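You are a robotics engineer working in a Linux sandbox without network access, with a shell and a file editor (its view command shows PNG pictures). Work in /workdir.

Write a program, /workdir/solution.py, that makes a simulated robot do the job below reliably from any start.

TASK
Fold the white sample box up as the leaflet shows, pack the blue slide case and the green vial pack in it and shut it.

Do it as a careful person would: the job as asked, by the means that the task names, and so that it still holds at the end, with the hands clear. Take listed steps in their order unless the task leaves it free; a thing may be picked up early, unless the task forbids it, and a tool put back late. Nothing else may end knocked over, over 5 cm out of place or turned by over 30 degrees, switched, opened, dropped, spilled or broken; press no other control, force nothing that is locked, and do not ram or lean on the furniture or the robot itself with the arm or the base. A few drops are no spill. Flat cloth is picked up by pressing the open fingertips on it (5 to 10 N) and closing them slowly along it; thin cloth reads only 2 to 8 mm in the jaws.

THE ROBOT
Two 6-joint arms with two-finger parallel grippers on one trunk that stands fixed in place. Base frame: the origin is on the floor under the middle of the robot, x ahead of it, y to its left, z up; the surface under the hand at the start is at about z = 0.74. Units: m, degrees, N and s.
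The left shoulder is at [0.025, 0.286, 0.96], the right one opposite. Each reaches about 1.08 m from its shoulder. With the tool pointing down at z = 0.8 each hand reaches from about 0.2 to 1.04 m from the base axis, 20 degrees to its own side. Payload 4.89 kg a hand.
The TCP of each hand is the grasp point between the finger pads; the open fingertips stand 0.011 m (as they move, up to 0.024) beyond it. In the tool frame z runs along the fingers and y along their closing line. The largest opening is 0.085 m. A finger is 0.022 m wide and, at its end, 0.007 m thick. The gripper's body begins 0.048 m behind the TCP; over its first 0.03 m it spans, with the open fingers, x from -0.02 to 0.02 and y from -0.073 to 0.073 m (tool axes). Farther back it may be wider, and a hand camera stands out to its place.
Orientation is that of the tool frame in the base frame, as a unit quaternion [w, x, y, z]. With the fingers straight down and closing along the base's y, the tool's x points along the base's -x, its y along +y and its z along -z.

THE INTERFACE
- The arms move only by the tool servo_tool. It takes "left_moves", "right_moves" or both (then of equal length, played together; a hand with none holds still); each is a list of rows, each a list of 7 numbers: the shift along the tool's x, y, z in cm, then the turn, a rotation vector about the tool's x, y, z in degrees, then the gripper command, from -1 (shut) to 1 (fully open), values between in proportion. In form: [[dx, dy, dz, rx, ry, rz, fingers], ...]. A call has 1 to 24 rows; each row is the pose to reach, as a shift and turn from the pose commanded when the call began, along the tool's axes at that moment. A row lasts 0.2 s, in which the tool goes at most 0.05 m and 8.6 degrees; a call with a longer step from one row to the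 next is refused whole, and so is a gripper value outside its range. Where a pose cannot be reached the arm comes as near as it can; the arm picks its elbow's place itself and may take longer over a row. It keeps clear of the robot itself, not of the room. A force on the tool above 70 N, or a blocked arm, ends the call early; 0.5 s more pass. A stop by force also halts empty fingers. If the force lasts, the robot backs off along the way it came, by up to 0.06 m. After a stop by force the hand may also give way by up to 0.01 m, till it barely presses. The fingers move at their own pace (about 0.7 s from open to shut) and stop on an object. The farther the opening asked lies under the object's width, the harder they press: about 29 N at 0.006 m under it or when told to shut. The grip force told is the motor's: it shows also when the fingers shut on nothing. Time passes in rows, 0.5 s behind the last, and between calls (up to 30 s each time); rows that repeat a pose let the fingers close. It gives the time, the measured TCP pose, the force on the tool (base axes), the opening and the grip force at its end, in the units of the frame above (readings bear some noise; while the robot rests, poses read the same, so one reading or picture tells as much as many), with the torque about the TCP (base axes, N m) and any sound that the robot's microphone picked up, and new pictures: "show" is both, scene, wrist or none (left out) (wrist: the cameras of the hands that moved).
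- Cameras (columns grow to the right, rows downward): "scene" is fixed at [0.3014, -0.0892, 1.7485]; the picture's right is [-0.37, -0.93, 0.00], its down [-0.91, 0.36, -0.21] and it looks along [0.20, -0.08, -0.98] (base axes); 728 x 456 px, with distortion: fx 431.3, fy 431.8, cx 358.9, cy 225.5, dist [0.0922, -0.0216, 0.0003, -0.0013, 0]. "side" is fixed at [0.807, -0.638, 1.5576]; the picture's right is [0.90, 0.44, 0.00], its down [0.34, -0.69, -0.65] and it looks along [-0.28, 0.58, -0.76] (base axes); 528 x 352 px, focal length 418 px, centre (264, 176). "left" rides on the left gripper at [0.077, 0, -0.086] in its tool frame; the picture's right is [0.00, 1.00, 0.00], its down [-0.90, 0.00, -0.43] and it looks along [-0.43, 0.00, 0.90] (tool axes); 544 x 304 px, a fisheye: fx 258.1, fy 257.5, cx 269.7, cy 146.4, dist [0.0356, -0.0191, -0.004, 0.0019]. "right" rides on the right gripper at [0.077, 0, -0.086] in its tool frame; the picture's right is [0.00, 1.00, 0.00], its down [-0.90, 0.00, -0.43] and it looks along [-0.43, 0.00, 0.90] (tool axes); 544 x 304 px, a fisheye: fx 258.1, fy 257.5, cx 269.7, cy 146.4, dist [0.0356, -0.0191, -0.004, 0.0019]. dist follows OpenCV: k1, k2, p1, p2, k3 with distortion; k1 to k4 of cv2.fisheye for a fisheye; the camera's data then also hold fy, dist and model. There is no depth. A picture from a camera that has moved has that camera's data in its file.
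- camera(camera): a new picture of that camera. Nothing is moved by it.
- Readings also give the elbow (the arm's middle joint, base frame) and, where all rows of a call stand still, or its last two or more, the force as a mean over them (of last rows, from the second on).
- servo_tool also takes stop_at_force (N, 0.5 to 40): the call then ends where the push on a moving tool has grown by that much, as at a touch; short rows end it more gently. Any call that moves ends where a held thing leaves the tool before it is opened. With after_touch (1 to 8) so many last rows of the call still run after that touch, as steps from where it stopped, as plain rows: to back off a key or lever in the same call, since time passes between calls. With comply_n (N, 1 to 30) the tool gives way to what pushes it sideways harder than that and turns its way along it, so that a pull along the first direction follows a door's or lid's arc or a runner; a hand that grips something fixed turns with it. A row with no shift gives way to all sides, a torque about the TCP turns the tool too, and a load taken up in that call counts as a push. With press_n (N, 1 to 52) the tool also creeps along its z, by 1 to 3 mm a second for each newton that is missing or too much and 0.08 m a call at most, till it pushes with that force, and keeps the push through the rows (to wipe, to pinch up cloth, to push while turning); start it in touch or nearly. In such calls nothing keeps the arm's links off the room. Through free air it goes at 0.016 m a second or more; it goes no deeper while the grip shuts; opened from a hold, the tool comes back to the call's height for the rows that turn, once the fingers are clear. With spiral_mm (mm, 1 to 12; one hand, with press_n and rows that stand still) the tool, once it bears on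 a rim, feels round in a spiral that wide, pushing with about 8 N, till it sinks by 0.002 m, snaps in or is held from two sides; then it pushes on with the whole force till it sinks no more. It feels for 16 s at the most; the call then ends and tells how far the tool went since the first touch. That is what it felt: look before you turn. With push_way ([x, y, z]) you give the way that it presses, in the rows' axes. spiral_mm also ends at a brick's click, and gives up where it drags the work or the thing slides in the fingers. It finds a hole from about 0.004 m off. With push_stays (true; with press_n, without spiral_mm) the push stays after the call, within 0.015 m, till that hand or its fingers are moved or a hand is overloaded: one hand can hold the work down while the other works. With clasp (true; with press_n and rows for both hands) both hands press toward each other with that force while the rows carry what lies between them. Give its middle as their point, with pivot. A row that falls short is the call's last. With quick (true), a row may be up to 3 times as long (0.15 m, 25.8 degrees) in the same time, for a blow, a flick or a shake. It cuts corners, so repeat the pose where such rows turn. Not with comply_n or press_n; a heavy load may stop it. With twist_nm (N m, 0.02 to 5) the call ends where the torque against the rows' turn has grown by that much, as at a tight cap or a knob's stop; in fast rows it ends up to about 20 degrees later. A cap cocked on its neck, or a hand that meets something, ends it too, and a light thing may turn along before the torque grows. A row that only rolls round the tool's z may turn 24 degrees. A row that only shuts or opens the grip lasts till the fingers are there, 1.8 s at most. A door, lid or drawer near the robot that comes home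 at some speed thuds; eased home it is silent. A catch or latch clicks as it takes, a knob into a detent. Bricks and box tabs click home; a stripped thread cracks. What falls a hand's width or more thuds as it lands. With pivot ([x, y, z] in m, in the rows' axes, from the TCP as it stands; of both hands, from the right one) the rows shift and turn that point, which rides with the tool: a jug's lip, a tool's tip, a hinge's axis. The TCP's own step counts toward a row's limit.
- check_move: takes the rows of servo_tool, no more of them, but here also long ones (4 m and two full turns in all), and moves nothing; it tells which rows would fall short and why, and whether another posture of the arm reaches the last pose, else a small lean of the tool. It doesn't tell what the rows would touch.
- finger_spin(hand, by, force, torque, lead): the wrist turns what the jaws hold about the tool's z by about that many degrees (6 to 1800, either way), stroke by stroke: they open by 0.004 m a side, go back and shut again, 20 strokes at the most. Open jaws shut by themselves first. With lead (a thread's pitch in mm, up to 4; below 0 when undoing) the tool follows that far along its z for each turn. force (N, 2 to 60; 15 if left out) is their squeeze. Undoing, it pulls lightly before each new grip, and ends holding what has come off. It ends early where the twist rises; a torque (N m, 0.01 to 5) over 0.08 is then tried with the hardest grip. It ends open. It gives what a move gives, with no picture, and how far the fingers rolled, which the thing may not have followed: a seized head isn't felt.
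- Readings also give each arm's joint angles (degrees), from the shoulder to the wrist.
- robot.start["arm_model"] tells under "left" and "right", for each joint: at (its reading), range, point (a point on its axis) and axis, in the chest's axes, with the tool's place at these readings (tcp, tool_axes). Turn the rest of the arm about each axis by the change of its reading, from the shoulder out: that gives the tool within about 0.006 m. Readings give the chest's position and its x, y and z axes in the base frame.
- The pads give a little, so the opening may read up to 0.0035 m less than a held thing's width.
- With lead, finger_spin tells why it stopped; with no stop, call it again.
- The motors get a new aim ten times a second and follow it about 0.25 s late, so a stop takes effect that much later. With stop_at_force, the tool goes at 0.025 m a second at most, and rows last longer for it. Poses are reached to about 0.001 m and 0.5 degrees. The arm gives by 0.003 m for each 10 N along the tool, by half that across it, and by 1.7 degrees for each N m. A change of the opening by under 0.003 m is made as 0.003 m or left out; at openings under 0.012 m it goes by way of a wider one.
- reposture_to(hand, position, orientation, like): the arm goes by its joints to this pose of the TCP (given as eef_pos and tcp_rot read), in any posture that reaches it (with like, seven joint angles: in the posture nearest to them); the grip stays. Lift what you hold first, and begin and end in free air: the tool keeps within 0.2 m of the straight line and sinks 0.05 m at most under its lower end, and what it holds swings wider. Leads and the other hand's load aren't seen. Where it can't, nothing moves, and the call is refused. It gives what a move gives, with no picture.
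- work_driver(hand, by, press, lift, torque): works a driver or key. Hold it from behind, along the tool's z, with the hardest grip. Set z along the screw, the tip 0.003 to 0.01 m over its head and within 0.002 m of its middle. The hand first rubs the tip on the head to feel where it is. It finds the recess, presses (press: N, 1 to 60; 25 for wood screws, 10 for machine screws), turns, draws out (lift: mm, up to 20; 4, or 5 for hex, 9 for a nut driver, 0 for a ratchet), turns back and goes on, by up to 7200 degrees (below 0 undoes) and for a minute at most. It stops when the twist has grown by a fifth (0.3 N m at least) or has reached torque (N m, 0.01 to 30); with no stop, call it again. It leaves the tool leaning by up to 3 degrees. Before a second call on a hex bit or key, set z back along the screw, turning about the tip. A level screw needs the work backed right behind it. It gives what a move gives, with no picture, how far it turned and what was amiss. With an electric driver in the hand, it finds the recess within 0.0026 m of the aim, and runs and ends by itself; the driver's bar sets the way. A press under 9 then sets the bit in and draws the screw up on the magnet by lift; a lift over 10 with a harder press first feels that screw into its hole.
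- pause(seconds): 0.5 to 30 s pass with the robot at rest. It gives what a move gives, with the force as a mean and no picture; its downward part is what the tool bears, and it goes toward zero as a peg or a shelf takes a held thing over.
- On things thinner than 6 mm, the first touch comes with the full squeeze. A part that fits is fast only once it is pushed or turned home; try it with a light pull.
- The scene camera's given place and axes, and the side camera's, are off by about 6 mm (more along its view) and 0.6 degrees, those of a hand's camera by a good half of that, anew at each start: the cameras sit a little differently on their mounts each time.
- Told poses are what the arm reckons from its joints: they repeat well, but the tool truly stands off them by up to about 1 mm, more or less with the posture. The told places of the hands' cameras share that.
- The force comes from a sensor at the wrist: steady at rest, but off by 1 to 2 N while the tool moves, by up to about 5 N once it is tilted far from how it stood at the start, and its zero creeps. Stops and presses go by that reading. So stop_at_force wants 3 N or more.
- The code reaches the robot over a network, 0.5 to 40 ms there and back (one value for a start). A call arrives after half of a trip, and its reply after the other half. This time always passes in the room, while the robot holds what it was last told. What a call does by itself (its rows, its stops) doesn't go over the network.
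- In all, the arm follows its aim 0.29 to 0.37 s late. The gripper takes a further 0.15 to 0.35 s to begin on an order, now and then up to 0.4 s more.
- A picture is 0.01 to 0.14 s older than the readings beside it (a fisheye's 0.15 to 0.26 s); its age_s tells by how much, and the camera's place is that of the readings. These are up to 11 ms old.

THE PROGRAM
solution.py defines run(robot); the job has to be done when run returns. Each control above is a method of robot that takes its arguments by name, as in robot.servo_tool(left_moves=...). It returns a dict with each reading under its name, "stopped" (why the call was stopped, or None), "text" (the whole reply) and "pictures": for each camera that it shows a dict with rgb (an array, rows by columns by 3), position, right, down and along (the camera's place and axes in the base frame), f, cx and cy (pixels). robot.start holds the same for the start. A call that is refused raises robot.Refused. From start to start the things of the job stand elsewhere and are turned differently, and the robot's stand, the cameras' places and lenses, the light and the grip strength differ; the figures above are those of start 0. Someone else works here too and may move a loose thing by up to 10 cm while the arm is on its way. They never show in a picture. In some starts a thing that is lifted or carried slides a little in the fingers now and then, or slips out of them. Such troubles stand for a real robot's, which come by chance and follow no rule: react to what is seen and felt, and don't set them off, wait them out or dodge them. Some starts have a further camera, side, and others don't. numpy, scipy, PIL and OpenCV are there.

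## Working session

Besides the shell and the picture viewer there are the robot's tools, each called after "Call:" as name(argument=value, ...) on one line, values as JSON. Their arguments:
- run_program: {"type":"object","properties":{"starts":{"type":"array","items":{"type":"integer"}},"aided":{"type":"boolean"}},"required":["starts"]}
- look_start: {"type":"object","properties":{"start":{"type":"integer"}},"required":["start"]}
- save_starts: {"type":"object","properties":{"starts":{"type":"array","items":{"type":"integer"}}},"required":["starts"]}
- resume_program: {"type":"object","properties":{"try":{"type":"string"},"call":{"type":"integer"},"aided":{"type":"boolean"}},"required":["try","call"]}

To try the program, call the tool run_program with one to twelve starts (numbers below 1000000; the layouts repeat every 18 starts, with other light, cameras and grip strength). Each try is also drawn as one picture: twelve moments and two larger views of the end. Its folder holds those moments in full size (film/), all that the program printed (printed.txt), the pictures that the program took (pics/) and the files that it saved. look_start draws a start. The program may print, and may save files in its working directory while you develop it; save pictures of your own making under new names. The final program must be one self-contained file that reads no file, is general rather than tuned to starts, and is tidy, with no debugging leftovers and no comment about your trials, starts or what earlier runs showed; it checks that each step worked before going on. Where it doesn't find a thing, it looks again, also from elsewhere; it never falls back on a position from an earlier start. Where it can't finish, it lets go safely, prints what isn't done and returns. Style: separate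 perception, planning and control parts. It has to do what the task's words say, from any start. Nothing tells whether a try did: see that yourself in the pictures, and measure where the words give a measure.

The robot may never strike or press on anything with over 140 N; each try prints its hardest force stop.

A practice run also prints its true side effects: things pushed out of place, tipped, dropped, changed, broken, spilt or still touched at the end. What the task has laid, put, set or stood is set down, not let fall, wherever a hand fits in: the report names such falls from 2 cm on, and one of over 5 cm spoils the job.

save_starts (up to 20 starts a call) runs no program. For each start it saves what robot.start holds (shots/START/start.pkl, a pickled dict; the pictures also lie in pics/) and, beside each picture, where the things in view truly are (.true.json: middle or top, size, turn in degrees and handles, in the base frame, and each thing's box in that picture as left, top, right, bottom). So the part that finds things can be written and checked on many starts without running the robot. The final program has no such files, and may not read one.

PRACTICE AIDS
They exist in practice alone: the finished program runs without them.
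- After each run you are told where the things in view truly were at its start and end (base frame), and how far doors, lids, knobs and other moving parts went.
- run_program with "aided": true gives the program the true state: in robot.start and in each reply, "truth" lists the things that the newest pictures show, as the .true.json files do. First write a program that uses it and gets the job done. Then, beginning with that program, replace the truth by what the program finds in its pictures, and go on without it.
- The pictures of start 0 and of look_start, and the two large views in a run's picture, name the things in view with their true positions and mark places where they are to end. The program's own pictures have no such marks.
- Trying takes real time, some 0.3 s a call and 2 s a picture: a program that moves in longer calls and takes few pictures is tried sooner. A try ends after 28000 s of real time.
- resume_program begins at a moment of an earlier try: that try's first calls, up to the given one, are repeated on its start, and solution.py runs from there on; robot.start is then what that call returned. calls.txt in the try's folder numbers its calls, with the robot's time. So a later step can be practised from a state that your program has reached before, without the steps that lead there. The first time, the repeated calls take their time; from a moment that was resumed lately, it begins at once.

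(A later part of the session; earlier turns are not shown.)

Call:
run_program(starts=[41400,41401,41402,41403,41404,41405,41406,41407,41408])

```text
start 41400: the program ran to its end; ended at 648 s after 335 calls; force stops 0; side effects: none; picture: runs/077_start41400/film.png
truly, at the start (base frame, m): white sample box middle [0.448, -0.075, 0.741], turned -95.0 degrees; blue slide case middle [0.475, 0.128, 0.749], turned 173.0 degrees; white sample box inside top [0.45, -0.075, 0.743], turned -95.0 degrees; green vial pack middle [0.47, -0.373, 0.749], turned -134.0 degrees; white sample box left back ear middle [0.553, 0.021, 0.741], turned to 0.0 degrees (shut 90.0, open 0.0); white sample box left lid wing middle [0.646, 0.002, 0.741], turned to 0.0 degrees (shut 90.0, open 0.0); white sample box left side middle [0.458, 0.03, 0.741], turned to -0.0 degrees (shut 90.0, open 0.0); white sample box lid middle [0.634, -0.092, 0.741], turned to -0.0 degrees (shut 90.0, open 0.0); white sample box back wall middle [0.544, -0.084, 0.741], turned to -0.0 degrees (shut 90.0, open 0.0); white sample box lid flap middle [0.719, -0.1, 0.741], turned to 0.0 degrees (shut 90.0, open 0.0); box leaflet middle [0.916, -0.014, 0.873], turned -80.0 degrees; white sample box right back ear middle [0.533, -0.189, 0.741], turned to 0.0 degrees (shut 90.0, open 0.0); white sample box left front ear middle [0.361, 0.039, 0.741], turned to -0.0 degrees (shut 90.0, open 0.0); white sample box right lid wing middle [0.628, -0.187, 0.741], turned to 0.0 degrees (shut 90.0, open 0.0); white sample box right side middle [0.438, -0.18, 0.741], turned to -0.0 degrees (shut 90.0, open 0.0); white sample box front wall middle [0.353, -0.066, 0.741], turned to -0.0 degrees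 (shut 90.0, open 0.0)
truly, at the end (base frame, m): white sample box middle [0.548, 0.011, 0.741], turned -180.0 degrees; blue slide case middle [0.514, 0.012, 0.752], turned 90.0 degrees; white sample box inside top [0.548, 0.009, 0.743], turned -180.0 degrees; green vial pack middle [0.575, 0.007, 0.752], turned -90.0 degrees
truly, parts that move: white sample box left back ear turns from 90 (shut) to 0 (open) degrees: 0 at the start, -1.1 to 165.1 on the way, 89.4 at the end; white sample box left lid wing turns from 90 (shut) to 0 (open) degrees: 0 at the start, 0 to 151.6 on the way, 87.8 at the end; white sample box left side turns from 90 (shut) to 0 (open) degrees: -0 at the start, -0 to 134.8 on the way, 89.5 at the end; white sample box lid turns from 90 (shut) to 0 (open) degrees: -0 at the start, -0.4 to 92.5 on the way, 92.5 at the end; white sample box back wall turns from 90 (shut) to 0 (open) degrees: -0 at the start, -1.3 to 90.7 on the way, 87.3 at the end; white sample box lid flap turns from 90 (shut) to 0 (open) degrees: 0 at the start, -6.5 to 103.7 on the way, 87 at the end; white sample box right back ear turns from 90 (shut) to 0 (open) degrees: 0 at the start, -0.1 to 164.4 on the way, 89.4 at the end; white sample box left front ear turns from 90 (shut) to 0 (open) degrees: -0 at the start, -1.2 to 155.6 on the way, 89.6 at the end
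The box is folded, packed and shut.

start 41401: the program ran to its end; ended at 639 s after 317 calls; force stops 0; side effects: none; picture: runs/077_start41401/film.png
truly, at the start (base frame, m): white sample box middle [0.495, 0.045, 0.741], turned -128.0 degrees; blue slide case middle [0.475, 0.325, 0.749], turned 160.0 degrees; white sample box inside top [0.496, 0.044, 0.743], turned -128.0 degrees; green vial pack middle [0.518, -0.324, 0.749], turned -105.0 degrees; white sample box right lid wing middle [0.584, -0.147, 0.741], turned to 0.0 degrees (shut 90.0, open 0.0); white sample box left front ear middle [0.484, 0.188, 0.741], turned to -0.0 degrees (shut 90.0, open 0.0); white sample box left side middle [0.56, 0.128, 0.741], turned to -0.0 degrees (shut 90.0, open 0.0); white sample box lid flap middle [0.708, -0.124, 0.741], turned to 0.0 degrees (shut 90.0, open 0.0); white sample box right back ear middle [0.504, -0.097, 0.741], turned to 0.0 degrees (shut 90.0, open 0.0); white sample box lid middle [0.641, -0.071, 0.741], turned to 0.0 degrees (shut 90.0, open 0.0); white sample box left back ear middle [0.635, 0.069, 0.741], turned to 0.0 degrees (shut 90.0, open 0.0); white sample box front wall middle [0.42, 0.104, 0.741], turned to -0.0 degrees (shut 90.0, open 0.0); white sample box back wall middle [0.57, -0.014, 0.741], turned to -0.0 degrees (shut 90.0, open 0.0); white sample box wall top middle [0.398, 0.121, 0.741], turned to -0.0 degrees (shut 90.0, open 0.0); white sample box inner wall middle [0.377, 0.138, 0.741], turned to 0.0 degrees (shut 90.0, open 0.0); white sample box right side middle [0.429, -0.038, 0.741], turned to -0.0 degrees (shut 90.0, open 0.0)
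truly, at the end (base frame, m): white sample box middle [0.548, 0.02, 0.741], turned 180.0 degrees; blue slide case middle [0.51, 0.021, 0.752], turned 90.0 degrees; white sample box inside top [0.548, 0.018, 0.743], turned 180.0 degrees; green vial pack middle [0.573, 0.016, 0.752], turned -90.0 degrees
truly, parts that move: white sample box right lid wing turns from 90 (shut) to 0 (open) degrees: 0 at the start, 0 to 152.6 on the way, 88.3 at the end; white sample box left front ear turns from 90 (shut) to 0 (open) degrees: -0 at the start, -0.1 to 151.1 on the way, 89.6 at the end; white sample box left side turns from 90 (shut) to 0 (open) degrees: -0 at the start, -0 to 134.1 on the way, 89.5 at the end; white sample box lid flap turns from 90 (shut) to 0 (open) degrees: 0 at the start, -7.9 to 103.1 on the way, 87 at the end; white sample box right back ear turns from 90 (shut) to 0 (open) degrees: 0 at the start, 0 to 164.1 on the way, 89.4 at the end; white sample box lid turns from 90 (shut) to 0 (open) degrees: 0 at the start, -0.3 to 92.5 on the way, 92.5 at the end; white sample box left back ear turns from 90 (shut) to 0 (open) degrees: 0 at the start, -0.2 to 163.6 on the way, 89.4 at the end; white sample box front wall turns from 90 (shut) to 0 (open) degrees: -0 at the start, -0.1 to 90.6 on the way, 89.4 at the end
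The box is folded, packed and shut.

start 41402: the program ran to its end; ended at 658 s after 336 calls; force stops 0; side effects: none; picture: runs/077_start41402/film.png
truly, at the start (base frame, m): white sample box middle [0.51, -0.01, 0.741], turned -96.0 degrees; blue slide case middle [0.439, 0.215, 0.749], turned 172.0 degrees; white sample box inside top [0.512, -0.01, 0.743], turned -96.0 degrees; green vial pack middle [0.479, -0.236, 0.749], turned -159.0 degrees; white sample box right back ear middle [0.593, -0.125, 0.741], turned to 0.0 degrees (shut 90.0, open 0.0); white sample box left side middle [0.522, 0.095, 0.741], turned to -0.0 degrees (shut 90.0, open 0.0); white sample box left back ear middle [0.616, 0.084, 0.741], turned to 0.0 degrees (shut 90.0, open 0.0); white sample box right lid wing middle [0.688, -0.125, 0.741], turned to 0.0 degrees (shut 90.0, open 0.0); white sample box right side middle [0.498, -0.115, 0.741], turned to -0.0 degrees (shut 90.0, open 0.0); white sample box left front ear middle [0.425, 0.106, 0.741], turned to -0.0 degrees (shut 90.0, open 0.0); white sample box back wall middle [0.605, -0.02, 0.741], turned to -0.0 degrees (shut 90.0, open 0.0); white sample box left lid wing middle [0.709, 0.064, 0.741], turned to 0.0 degrees (shut 90.0, open 0.0); white sample box front wall middle [0.415, 0.001, 0.741], turned to -0.0 degrees (shut 90.0, open 0.0); white sample box right front ear middle [0.402, -0.104, 0.741], turned to -0.0 degrees (shut 90.0, open 0.0); white sample box lid middle [0.695, -0.03, 0.741], turned to -0.0 degrees (shut 90.0, open 0.0); white sample box wall top middle [0.388, 0.004, 0.741], turned to -0.0 degrees (shut 90.0, open 0.0)
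truly, at the end (base frame, m): white sample box middle [0.546, 0.014, 0.741], turned 180.0 degrees; blue slide case middle [0.511, 0.016, 0.752], turned 90.0 degrees; white sample box inside top [0.546, 0.013, 0.743], turned 180.0 degrees; green vial pack middle [0.573, 0.01, 0.752], turned -90.0 degrees
truly, parts that move: white sample box right back ear turns from 90 (shut) to 0 (open) degrees: 0 at the start, 0 to 162.9 on the way, 89.4 at the end; white sample box left side turns from 90 (shut) to 0 (open) degrees: -0 at the start, -0.1 to 134.2 on the way, 89.5 at the end; white sample box left back ear turns from 90 (shut) to 0 (open) degrees: 0 at the start, -0.3 to 165.5 on the way, 89.4 at the end; white sample box right lid wing turns from 90 (shut) to 0 (open) degrees: 0 at the start, 0 to 155.3 on the way, 90.3 at the end; white sample box right side turns from 90 (shut) to 0 (open) degrees: -0 at the start, -0 to 130.6 on the way, 89.5 at the end; white sample box left front ear turns from 90 (shut) to 0 (open) degrees: -0 at the start, -0.2 to 152.6 on the way, 89.6 at the end; white sample box back wall turns from 90 (shut) to 0 (open) degrees: -0 at the start, -0.7 to 90.7 on the way, 87.3 at the end; white sample box left lid wing turns from 90 (shut) to 0 (open) degrees: 0 at the start, 0 to 149 on the way, 87.7 at the end
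The box is folded, packed and shut.

start 41403: the program ran to its end; ended at 664 s after 336 calls; force stops 0; side effects: none; picture: runs/077_start41403/film.png
truly, at the start (base frame, m): white sample box middle [0.56, -0.013, 0.741], turned 177.0 degrees; blue slide case middle [0.461, 0.237, 0.749], turned 159.0 degrees; white sample box inside top [0.56, -0.015, 0.743], turned 177.0 degrees; green vial pack middle [0.355, -0.183, 0.749], turned -153.0 degrees; white sample box inner wall middle [0.567, 0.137, 0.741], turned to 0.0 degrees (shut 90.0, open 0.0); white sample box wall top middle [0.566, 0.11, 0.741], turned to -0.0 degrees (shut 90.0, open 0.0); white sample box left front ear middle [0.67, 0.079, 0.741], turned to -0.0 degrees (shut 90.0, open 0.0); white sample box front wall middle [0.564, 0.083, 0.741], turned to -0.0 degrees (shut 90.0, open 0.0); white sample box lid flap middle [0.547, -0.285, 0.741], turned to 0.0 degrees (shut 90.0, open 0.0); white sample box lid middle [0.551, -0.199, 0.741], turned to 0.0 degrees (shut 90.0, open 0.0); white sample box left lid wing middle [0.646, -0.206, 0.741], turned to 0.0 degrees (shut 90.0, open 0.0); white sample box right front ear middle [0.459, 0.089, 0.741], turned to -0.0 degrees (shut 90.0, open 0.0); white sample box right lid wing middle [0.456, -0.197, 0.741], turned to 0.0 degrees (shut 90.0, open 0.0); white sample box back wall middle [0.555, -0.109, 0.741], turned to -0.0 degrees (shut 90.0, open 0.0); white sample box left back ear middle [0.66, -0.113, 0.741], turned to 0.0 degrees (shut 90.0, open 0.0); white sample box left side middle [0.665, -0.018, 0.741], turned to -0.0 degrees (shut 90.0, open 0.0)
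truly, at the end (base frame, m): white sample box middle [0.546, 0.012, 0.741], turned 179.0 degrees; blue slide case middle [0.51, 0.013, 0.752], turned 89.0 degrees; white sample box inside top [0.546, 0.01, 0.743], turned 179.0 degrees; green vial pack middle [0.573, 0.008, 0.752], turned -91.0 degrees
truly, parts that move: white sample box inner wall turns from 90 (shut) to 0 (open) degrees: 0 at the start, 0 to 124.6 on the way, 86.9 at the end; white sample box wall top turns from 90 (shut) to 0 (open) degrees: -0 at the start, -0 to 95.5 on the way, 92.3 at the end; white sample box left front ear turns from 90 (shut) to 0 (open) degrees: -0 at the start, -0.7 to 153.6 on the way, 89.6 at the end; white sample box front wall turns from 90 (shut) to 0 (open) degrees: -0 at the start, -0.1 to 90.9 on the way, 89.4 at the end; white sample box lid flap turns from 90 (shut) to 0 (open) degrees: 0 at the start, -7.6 to 102.2 on the way, 86.4 at the end; white sample box lid turns from 90 (shut) to 0 (open) degrees: 0 at the start, -0.2 to 93.2 on the way, 93.2 at the end; white sample box left lid wing turns from 90 (shut) to 0 (open) degrees: 0 at the start, 0 to 145.9 on the way, 87.7 at the end; white sample box right front ear turns from 90 (shut) to 0 (open) degrees: -0 at the start, -0 to 153.1 on the way, 89.6 at the end
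The box is folded, packed and shut.

start 41404: the program ran to its end; ended at 655 s after 321 calls; force stops 0; side effects: none; picture: runs/077_start41404/film.png
truly, at the start (base frame, m): white sample box middle [0.564, 0.065, 0.741], turned -145.0 degrees; blue slide case middle [0.526, 0.289, 0.749], turned -176.0 degrees; white sample box inside top [0.565, 0.064, 0.743], turned -145.0 degrees; green vial pack middle [0.524, -0.239, 0.749], turned 56.0 degrees; white sample box right lid wing middle [0.595, -0.144, 0.741], turned to 0.0 degrees (shut 90.0, open 0.0); white sample box left front ear middle [0.594, 0.206, 0.741], turned to -0.0 degrees (shut 90.0, open 0.0); white sample box lid flap middle [0.721, -0.157, 0.741], turned to 0.0 degrees (shut 90.0, open 0.0); white sample box lid middle [0.671, -0.087, 0.741], turned to 0.0 degrees (shut 90.0, open 0.0); white sample box right back ear middle [0.533, -0.074, 0.741], turned to 0.0 degrees (shut 90.0, open 0.0); white sample box left side middle [0.65, 0.126, 0.741], turned to -0.0 degrees (shut 90.0, open 0.0); white sample box inner wall middle [0.477, 0.188, 0.741], turned to 0.0 degrees (shut 90.0, open 0.0); white sample box wall top middle [0.493, 0.166, 0.741], turned to -0.0 degrees (shut 90.0, open 0.0); white sample box front wall middle [0.508, 0.143, 0.741], turned to -0.0 degrees (shut 90.0, open 0.0); white sample box back wall middle [0.619, -0.013, 0.741], turned to -0.0 degrees (shut 90.0, open 0.0); white sample box left lid wing middle [0.751, -0.034, 0.741], turned to 0.0 degrees (shut 90.0, open 0.0); white sample box left back ear middle [0.705, 0.048, 0.741], turned to 0.0 degrees (shut 90.0, open 0.0)
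truly, at the end (base frame, m): white sample box middle [0.562, 0.019, 0.741], turned -180.0 degrees; blue slide case middle [0.528, 0.014, 0.752], turned -89.0 degrees; white sample box inside top [0.562, 0.018, 0.743], turned -180.0 degrees; green vial pack middle [0.589, 0.016, 0.752], turned 90.0 degrees
truly, parts that move: white sample box right lid wing turns from 90 (shut) to 0 (open) degrees: 0 at the start, 0 to 152.9 on the way, 88.8 at the end; white sample box left front ear turns from 90 (shut) to 0 (open) degrees: -0 at the start, -1 to 155.7 on the way, 89.6 at the end; white sample box lid flap turns from 90 (shut) to 0 (open) degrees: 0 at the start, -7.7 to 103.3 on the way, 86.6 at the end; white sample box lid turns from 90 (shut) to 0 (open) degrees: 0 at the start, -0.2 to 93 on the way, 93 at the end; white sample box right back ear turns from 90 (shut) to 0 (open) degrees: 0 at the start, -0.2 to 164.1 on the way, 89.4 at the end; white sample box left side turns from 90 (shut) to 0 (open) degrees: -0 at the start, -0.2 to 134.7 on the way, 89.5 at the end; white sample box inner wall turns from 90 (shut) to 0 (open) degrees: 0 at the start, 0 to 124.1 on the way, 86.6 at the end; white sample box wall top turns from 90 (shut) to 0 (open) degrees: -0 at the start, -0 to 95.8 on the way, 92.6 at the end
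The box is folded, packed and shut.

start 41405: the program ran to its end; ended at 696 s after 348 calls; force stops 0; side effects: none; picture: runs/077_start41405/film.png
truly, at the start (base frame, m): white sample box middle [0.56, -0.132, 0.741], turned -45.0 degrees; blue slide case middle [0.42, 0.091, 0.749], turned 144.0 degrees; white sample box inside top [0.561, -0.131, 0.743], turned -45.0 degrees; green vial pack middle [0.545, -0.414, 0.749], turned -57.0 degrees; white sample box left back ear middle [0.553, 0.01, 0.741], turned to 0.0 degrees (shut 90.0, open 0.0); white sample box left lid wing middle [0.627, 0.069, 0.741], turned to 0.0 degrees (shut 90.0, open 0.0); white sample box left side middle [0.486, -0.057, 0.741], turned to -0.0 degrees (shut 90.0, open 0.0); white sample box lid middle [0.692, -0.001, 0.741], turned to 0.0 degrees (shut 90.0, open 0.0); white sample box back wall middle [0.628, -0.065, 0.741], turned to -0.0 degrees (shut 90.0, open 0.0); white sample box right front ear middle [0.565, -0.276, 0.741], turned to -0.0 degrees (shut 90.0, open 0.0); white sample box lid flap middle [0.753, 0.06, 0.741], turned to 0.0 degrees (shut 90.0, open 0.0); white sample box inner wall middle [0.453, -0.238, 0.741], turned to 0.0 degrees (shut 90.0, open 0.0); white sample box wall top middle [0.473, -0.219, 0.741], turned to -0.0 degrees (shut 90.0, open 0.0); white sample box front wall middle [0.492, -0.2, 0.741], turned to -0.0 degrees (shut 90.0, open 0.0); white sample box left front ear middle [0.417, -0.126, 0.741], turned to -0.0 degrees (shut 90.0, open 0.0); white sample box right lid wing middle [0.761, -0.066, 0.741], turned to 0.0 degrees (shut 90.0, open 0.0)
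truly, at the end (base frame, m): white sample box middle [0.548, 0.019, 0.741], turned -179.0 degrees; blue slide case middle [0.513, 0.02, 0.752], turned 91.0 degrees; white sample box inside top [0.548, 0.017, 0.743], turned -179.0 degrees; green vial pack middle [0.575, 0.021, 0.752], turned -89.0 degrees
truly, parts that move: white sample box left back ear turns from 90 (shut) to 0 (open) degrees: 0 at the start, -0.6 to 164.1 on the way, 89.4 at the end; white sample box left lid wing turns from 90 (shut) to 0 (open) degrees: 0 at the start, 0 to 149.4 on the way, 87.8 at the end; white sample box left side turns from 90 (shut) to 0 (open) degrees: -0 at the start, -0.1 to 134.5 on the way, 89.5 at the end; white sample box lid turns from 90 (shut) to 0 (open) degrees: 0 at the start, -0.6 to 93.5 on the way, 93.5 at the end; white sample box back wall turns from 90 (shut) to 0 (open) degrees: -0 at the start, -1.5 to 90.7 on the way, 87.4 at the end; white sample box right front ear turns from 90 (shut) to 0 (open) degrees: -0 at the start, -0 to 150.6 on the way, 89.6 at the end; white sample box lid flap turns from 90 (shut) to 0 (open) degrees: 0 at the start, -7.5 to 105 on the way, 86.1 at the end; white sample box inner wall turns from 90 (shut) to 0 (open) degrees: 0 at the start, 0 to 123.2 on the way, 86.4 at the end
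The box is folded, packed and shut.

start 41406: the program ran to its end; ended at 667 s after 347 calls; force stops 0; side effects: none; picture: runs/077_start41406/film.png
truly, at the start (base frame, m): white sample box middle [0.58, 0.063, 0.741], turned -42.0 degrees; blue slide case middle [0.498, 0.264, 0.749], turned 35.0 degrees; white sample box inside top [0.582, 0.064, 0.743], turned -42.0 degrees; green vial pack middle [0.357, -0.254, 0.749], turned -39.0 degrees; white sample box left back ear middle [0.567, 0.205, 0.741], turned to 0.0 degrees (shut 90.0, open 0.0); white sample box left lid wing middle [0.638, 0.267, 0.741], turned to 0.0 degrees (shut 90.0, open 0.0); white sample box left side middle [0.502, 0.134, 0.741], turned to -0.0 degrees (shut 90.0, open 0.0); white sample box back wall middle [0.645, 0.134, 0.741], turned to -0.0 degrees (shut 90.0, open 0.0); white sample box lid middle [0.706, 0.201, 0.741], turned to 0.0 degrees (shut 90.0, open 0.0); white sample box right front ear middle [0.593, -0.08, 0.741], turned to -0.0 degrees (shut 90.0, open 0.0); white sample box lid flap middle [0.764, 0.264, 0.741], turned to 0.0 degrees (shut 90.0, open 0.0); white sample box right side middle [0.659, -0.008, 0.741], turned to -0.0 degrees (shut 90.0, open 0.0); white sample box left front ear middle [0.437, 0.062, 0.741], turned to -0.0 degrees (shut 90.0, open 0.0); box leaflet middle [0.901, -0.029, 0.873], turned -103.0 degrees; white sample box right lid wing middle [0.778, 0.139, 0.741], turned to 0.0 degrees (shut 90.0, open 0.0); white sample box wall top middle [0.497, -0.028, 0.741], turned to -0.0 degrees (shut 90.0, open 0.0)
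truly, at the end (base frame, m): white sample box middle [0.542, 0.017, 0.741], turned 180.0 degrees; blue slide case middle [0.508, 0.013, 0.752], turned 89.0 degrees; white sample box inside top [0.542, 0.015, 0.743], turned 180.0 degrees; green vial pack middle [0.569, 0.016, 0.752], turned -91.0 degrees
truly, parts that move: white sample box left back ear turns from 90 (shut) to 0 (open) degrees: 0 at the start, -0.4 to 165.1 on the way, 89.4 at the end; white sample box left lid wing turns from 90 (shut) to 0 (open) degrees: 0 at the start, 0 to 150.5 on the way, 87.7 at the end; white sample box left side turns from 90 (shut) to 0 (open) degrees: -0 at the start, -0.1 to 134.3 on the way, 89.5 at the end; white sample box back wall turns from 90 (shut) to 0 (open) degrees: -0 at the start, -1.5 to 90.7 on the way, 87.3 at the end; white sample box lid turns from 90 (shut) to 0 (open) degrees: 0 at the start, -0.5 to 92.8 on the way, 92.8 at the end; white sample box right front ear turns from 90 (shut) to 0 (open) degrees: -0 at the start, -0 to 153.2 on the way, 89.6 at the end; white sample box lid flap turns from 90 (shut) to 0 (open) degrees: 0 at the start, -7.1 to 103.7 on the way, 86.8 at the end; white sample box right side turns from 90 (shut) to 0 (open) degrees: -0 at the start, -0.1 to 132.4 on the way, 89.5 at the end
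The box is folded, packed and shut.

start 41407: the program ran to its end; ended at 698 s after 345 calls; force stops 0; side effects: none; picture: runs/077_start41407/film.png
truly, at the start (base frame, m): white sample box middle [0.6, -0.148, 0.741], turned 176.0 degrees; blue slide case middle [0.496, 0.315, 0.749], turned 119.0 degrees; white sample box inside top [0.6, -0.15, 0.743], turned 176.0 degrees; green vial pack middle [0.392, -0.266, 0.749], turned 27.0 degrees; white sample box right lid wing middle [0.492, -0.33, 0.741], turned to 0.0 degrees (shut 90.0, open 0.0); white sample box lid middle [0.587, -0.334, 0.741], turned to 0.0 degrees (shut 90.0, open 0.0); white sample box lid flap middle [0.581, -0.42, 0.741], turned to 0.0 degrees (shut 90.0, open 0.0); white sample box back wall middle [0.593, -0.244, 0.741], turned to -0.0 degrees (shut 90.0, open 0.0); white sample box right back ear middle [0.488, -0.236, 0.741], turned to 0.0 degrees (shut 90.0, open 0.0); white sample box left lid wing middle [0.682, -0.344, 0.741], turned to 0.0 degrees (shut 90.0, open 0.0); white sample box inner wall middle [0.611, 0.001, 0.741], turned to 0.0 degrees (shut 90.0, open 0.0); white sample box wall top middle [0.609, -0.026, 0.741], turned to -0.0 degrees (shut 90.0, open 0.0); white sample box left back ear middle [0.699, -0.251, 0.741], turned to 0.0 degrees (shut 90.0, open 0.0); white sample box right side middle [0.495, -0.141, 0.741], turned to -0.0 degrees (shut 90.0, open 0.0); white sample box front wall middle [0.607, -0.053, 0.741], turned to -0.0 degrees (shut 90.0, open 0.0); box leaflet middle [0.889, 0.048, 0.873], turned -85.0 degrees
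truly, at the end (base frame, m): white sample box middle [0.545, 0.006, 0.741], turned -179.0 degrees; blue slide case middle [0.51, 0.006, 0.752], turned 91.0 degrees; white sample box inside top [0.545, 0.005, 0.743], turned -179.0 degrees; green vial pack middle [0.571, 0.003, 0.752], turned 91.0 degrees
truly, parts that move: white sample box right lid wing turns from 90 (shut) to 0 (open) degrees: 0 at the start, 0 to 153.4 on the way, 89.2 at the end; white sample box lid turns from 90 (shut) to 0 (open) degrees: 0 at the start, -0.2 to 92.8 on the way, 92.8 at the end; white sample box lid flap turns from 90 (shut) to 0 (open) degrees: 0 at the start, -7 to 102 on the way, 86.8 at the end; white sample box back wall turns from 90 (shut) to 0 (open) degrees: -0 at the start, -0.7 to 90.7 on the way, 87.3 at the end; white sample box right back ear turns from 90 (shut) to 0 (open) degrees: 0 at the start, -0.2 to 165.6 on the way, 89.4 at the end; white sample box left lid wing turns from 90 (shut) to 0 (open) degrees: 0 at the start, 0 to 154.2 on the way, 88.8 at the end; white sample box inner wall turns from 90 (shut) to 0 (open) degrees: 0 at the start, 0 to 122.3 on the way, 86.6 at the end; white sample box wall top turns from 90 (shut) to 0 (open) degrees: -0 at the start, -0 to 95.4 on the way, 92.6 at the end
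Beginning a step again: stopped in row 7 (left hand): the held thing left the tool; the commanded pose is now the measured one
The box is folded, packed and shut.

start 41408: the program ran to its end; ended at 641 s after 329 calls; force stops 0; side effects: none; picture: runs/077_start41408/film.png
truly, at the start (base frame, m): white sample box middle [0.589, -0.045, 0.741], turned -100.0 degrees; blue slide case middle [0.687, 0.229, 0.749], turned 134.0 degrees; white sample box inside top [0.591, -0.046, 0.743], turned -100.0 degrees; green vial pack middle [0.528, -0.272, 0.749], turned -160.0 degrees; white sample box right side middle [0.571, -0.149, 0.741], turned to -0.0 degrees (shut 90.0, open 0.0); white sample box right front ear middle [0.475, -0.132, 0.741], turned to -0.0 degrees (shut 90.0, open 0.0); white sample box left front ear middle [0.512, 0.075, 0.741], turned to -0.0 degrees (shut 90.0, open 0.0); white sample box right back ear middle [0.665, -0.166, 0.741], turned to 0.0 degrees (shut 90.0, open 0.0); white sample box left side middle [0.608, 0.059, 0.741], turned to -0.0 degrees (shut 90.0, open 0.0); white sample box front wall middle [0.495, -0.029, 0.741], turned to -0.0 degrees (shut 90.0, open 0.0); white sample box wall top middle [0.468, -0.024, 0.741], turned to -0.0 degrees (shut 90.0, open 0.0); white sample box left back ear middle [0.701, 0.042, 0.741], turned to 0.0 degrees (shut 90.0, open 0.0); white sample box inner wall middle [0.441, -0.019, 0.741], turned to 0.0 degrees (shut 90.0, open 0.0); white sample box right lid wing middle [0.759, -0.172, 0.741], turned to 0.0 degrees (shut 90.0, open 0.0); white sample box back wall middle [0.684, -0.062, 0.741], turned to -0.0 degrees (shut 90.0, open 0.0); white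 sample box left lid wing middle [0.792, 0.016, 0.741], turned to 0.0 degrees (shut 90.0, open 0.0)
truly, at the end (base frame, m): white sample box middle [0.56, 0.019, 0.741], turned 180.0 degrees; blue slide case middle [0.523, 0.021, 0.752], turned 90.0 degrees; white sample box inside top [0.56, 0.018, 0.743], turned 180.0 degrees; green vial pack middle [0.585, 0.015, 0.752], turned -90.0 degrees
truly, parts that move: white sample box right side turns from 90 (shut) to 0 (open) degrees: -0 at the start, -0 to 132.9 on the way, 89.5 at the end; white sample box right front ear turns from 90 (shut) to 0 (open) degrees: -0 at the start, -0 to 152.8 on the way, 89.6 at the end; white sample box left front ear turns from 90 (shut) to 0 (open) degrees: -0 at the start, -1.7 to 152.7 on the way, 89.6 at the end; white sample box right back ear turns from 90 (shut) to 0 (open) degrees: 0 at the start, -0.2 to 163.6 on the way, 89.4 at the end; white sample box left side turns from 90 (shut) to 0 (open) degrees: -0 at the start, -0 to 135.2 on the way, 89.5 at the end; white sample box front wall turns from 90 (shut) to 0 (open) degrees: -0 at the start, -0.1 to 90.9 on the way, 89.4 at the end; white sample box wall top turns from 90 (shut) to 0 (open) degrees: -0 at the start, -0 to 95.8 on the way, 92.8 at the end; white sample box left back ear turns from 90 (shut) to 0 (open) degrees: 0 at the start, -1.7 to 165.3 on the way, 89.4 at the end
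The box is folded, packed and shut.
```

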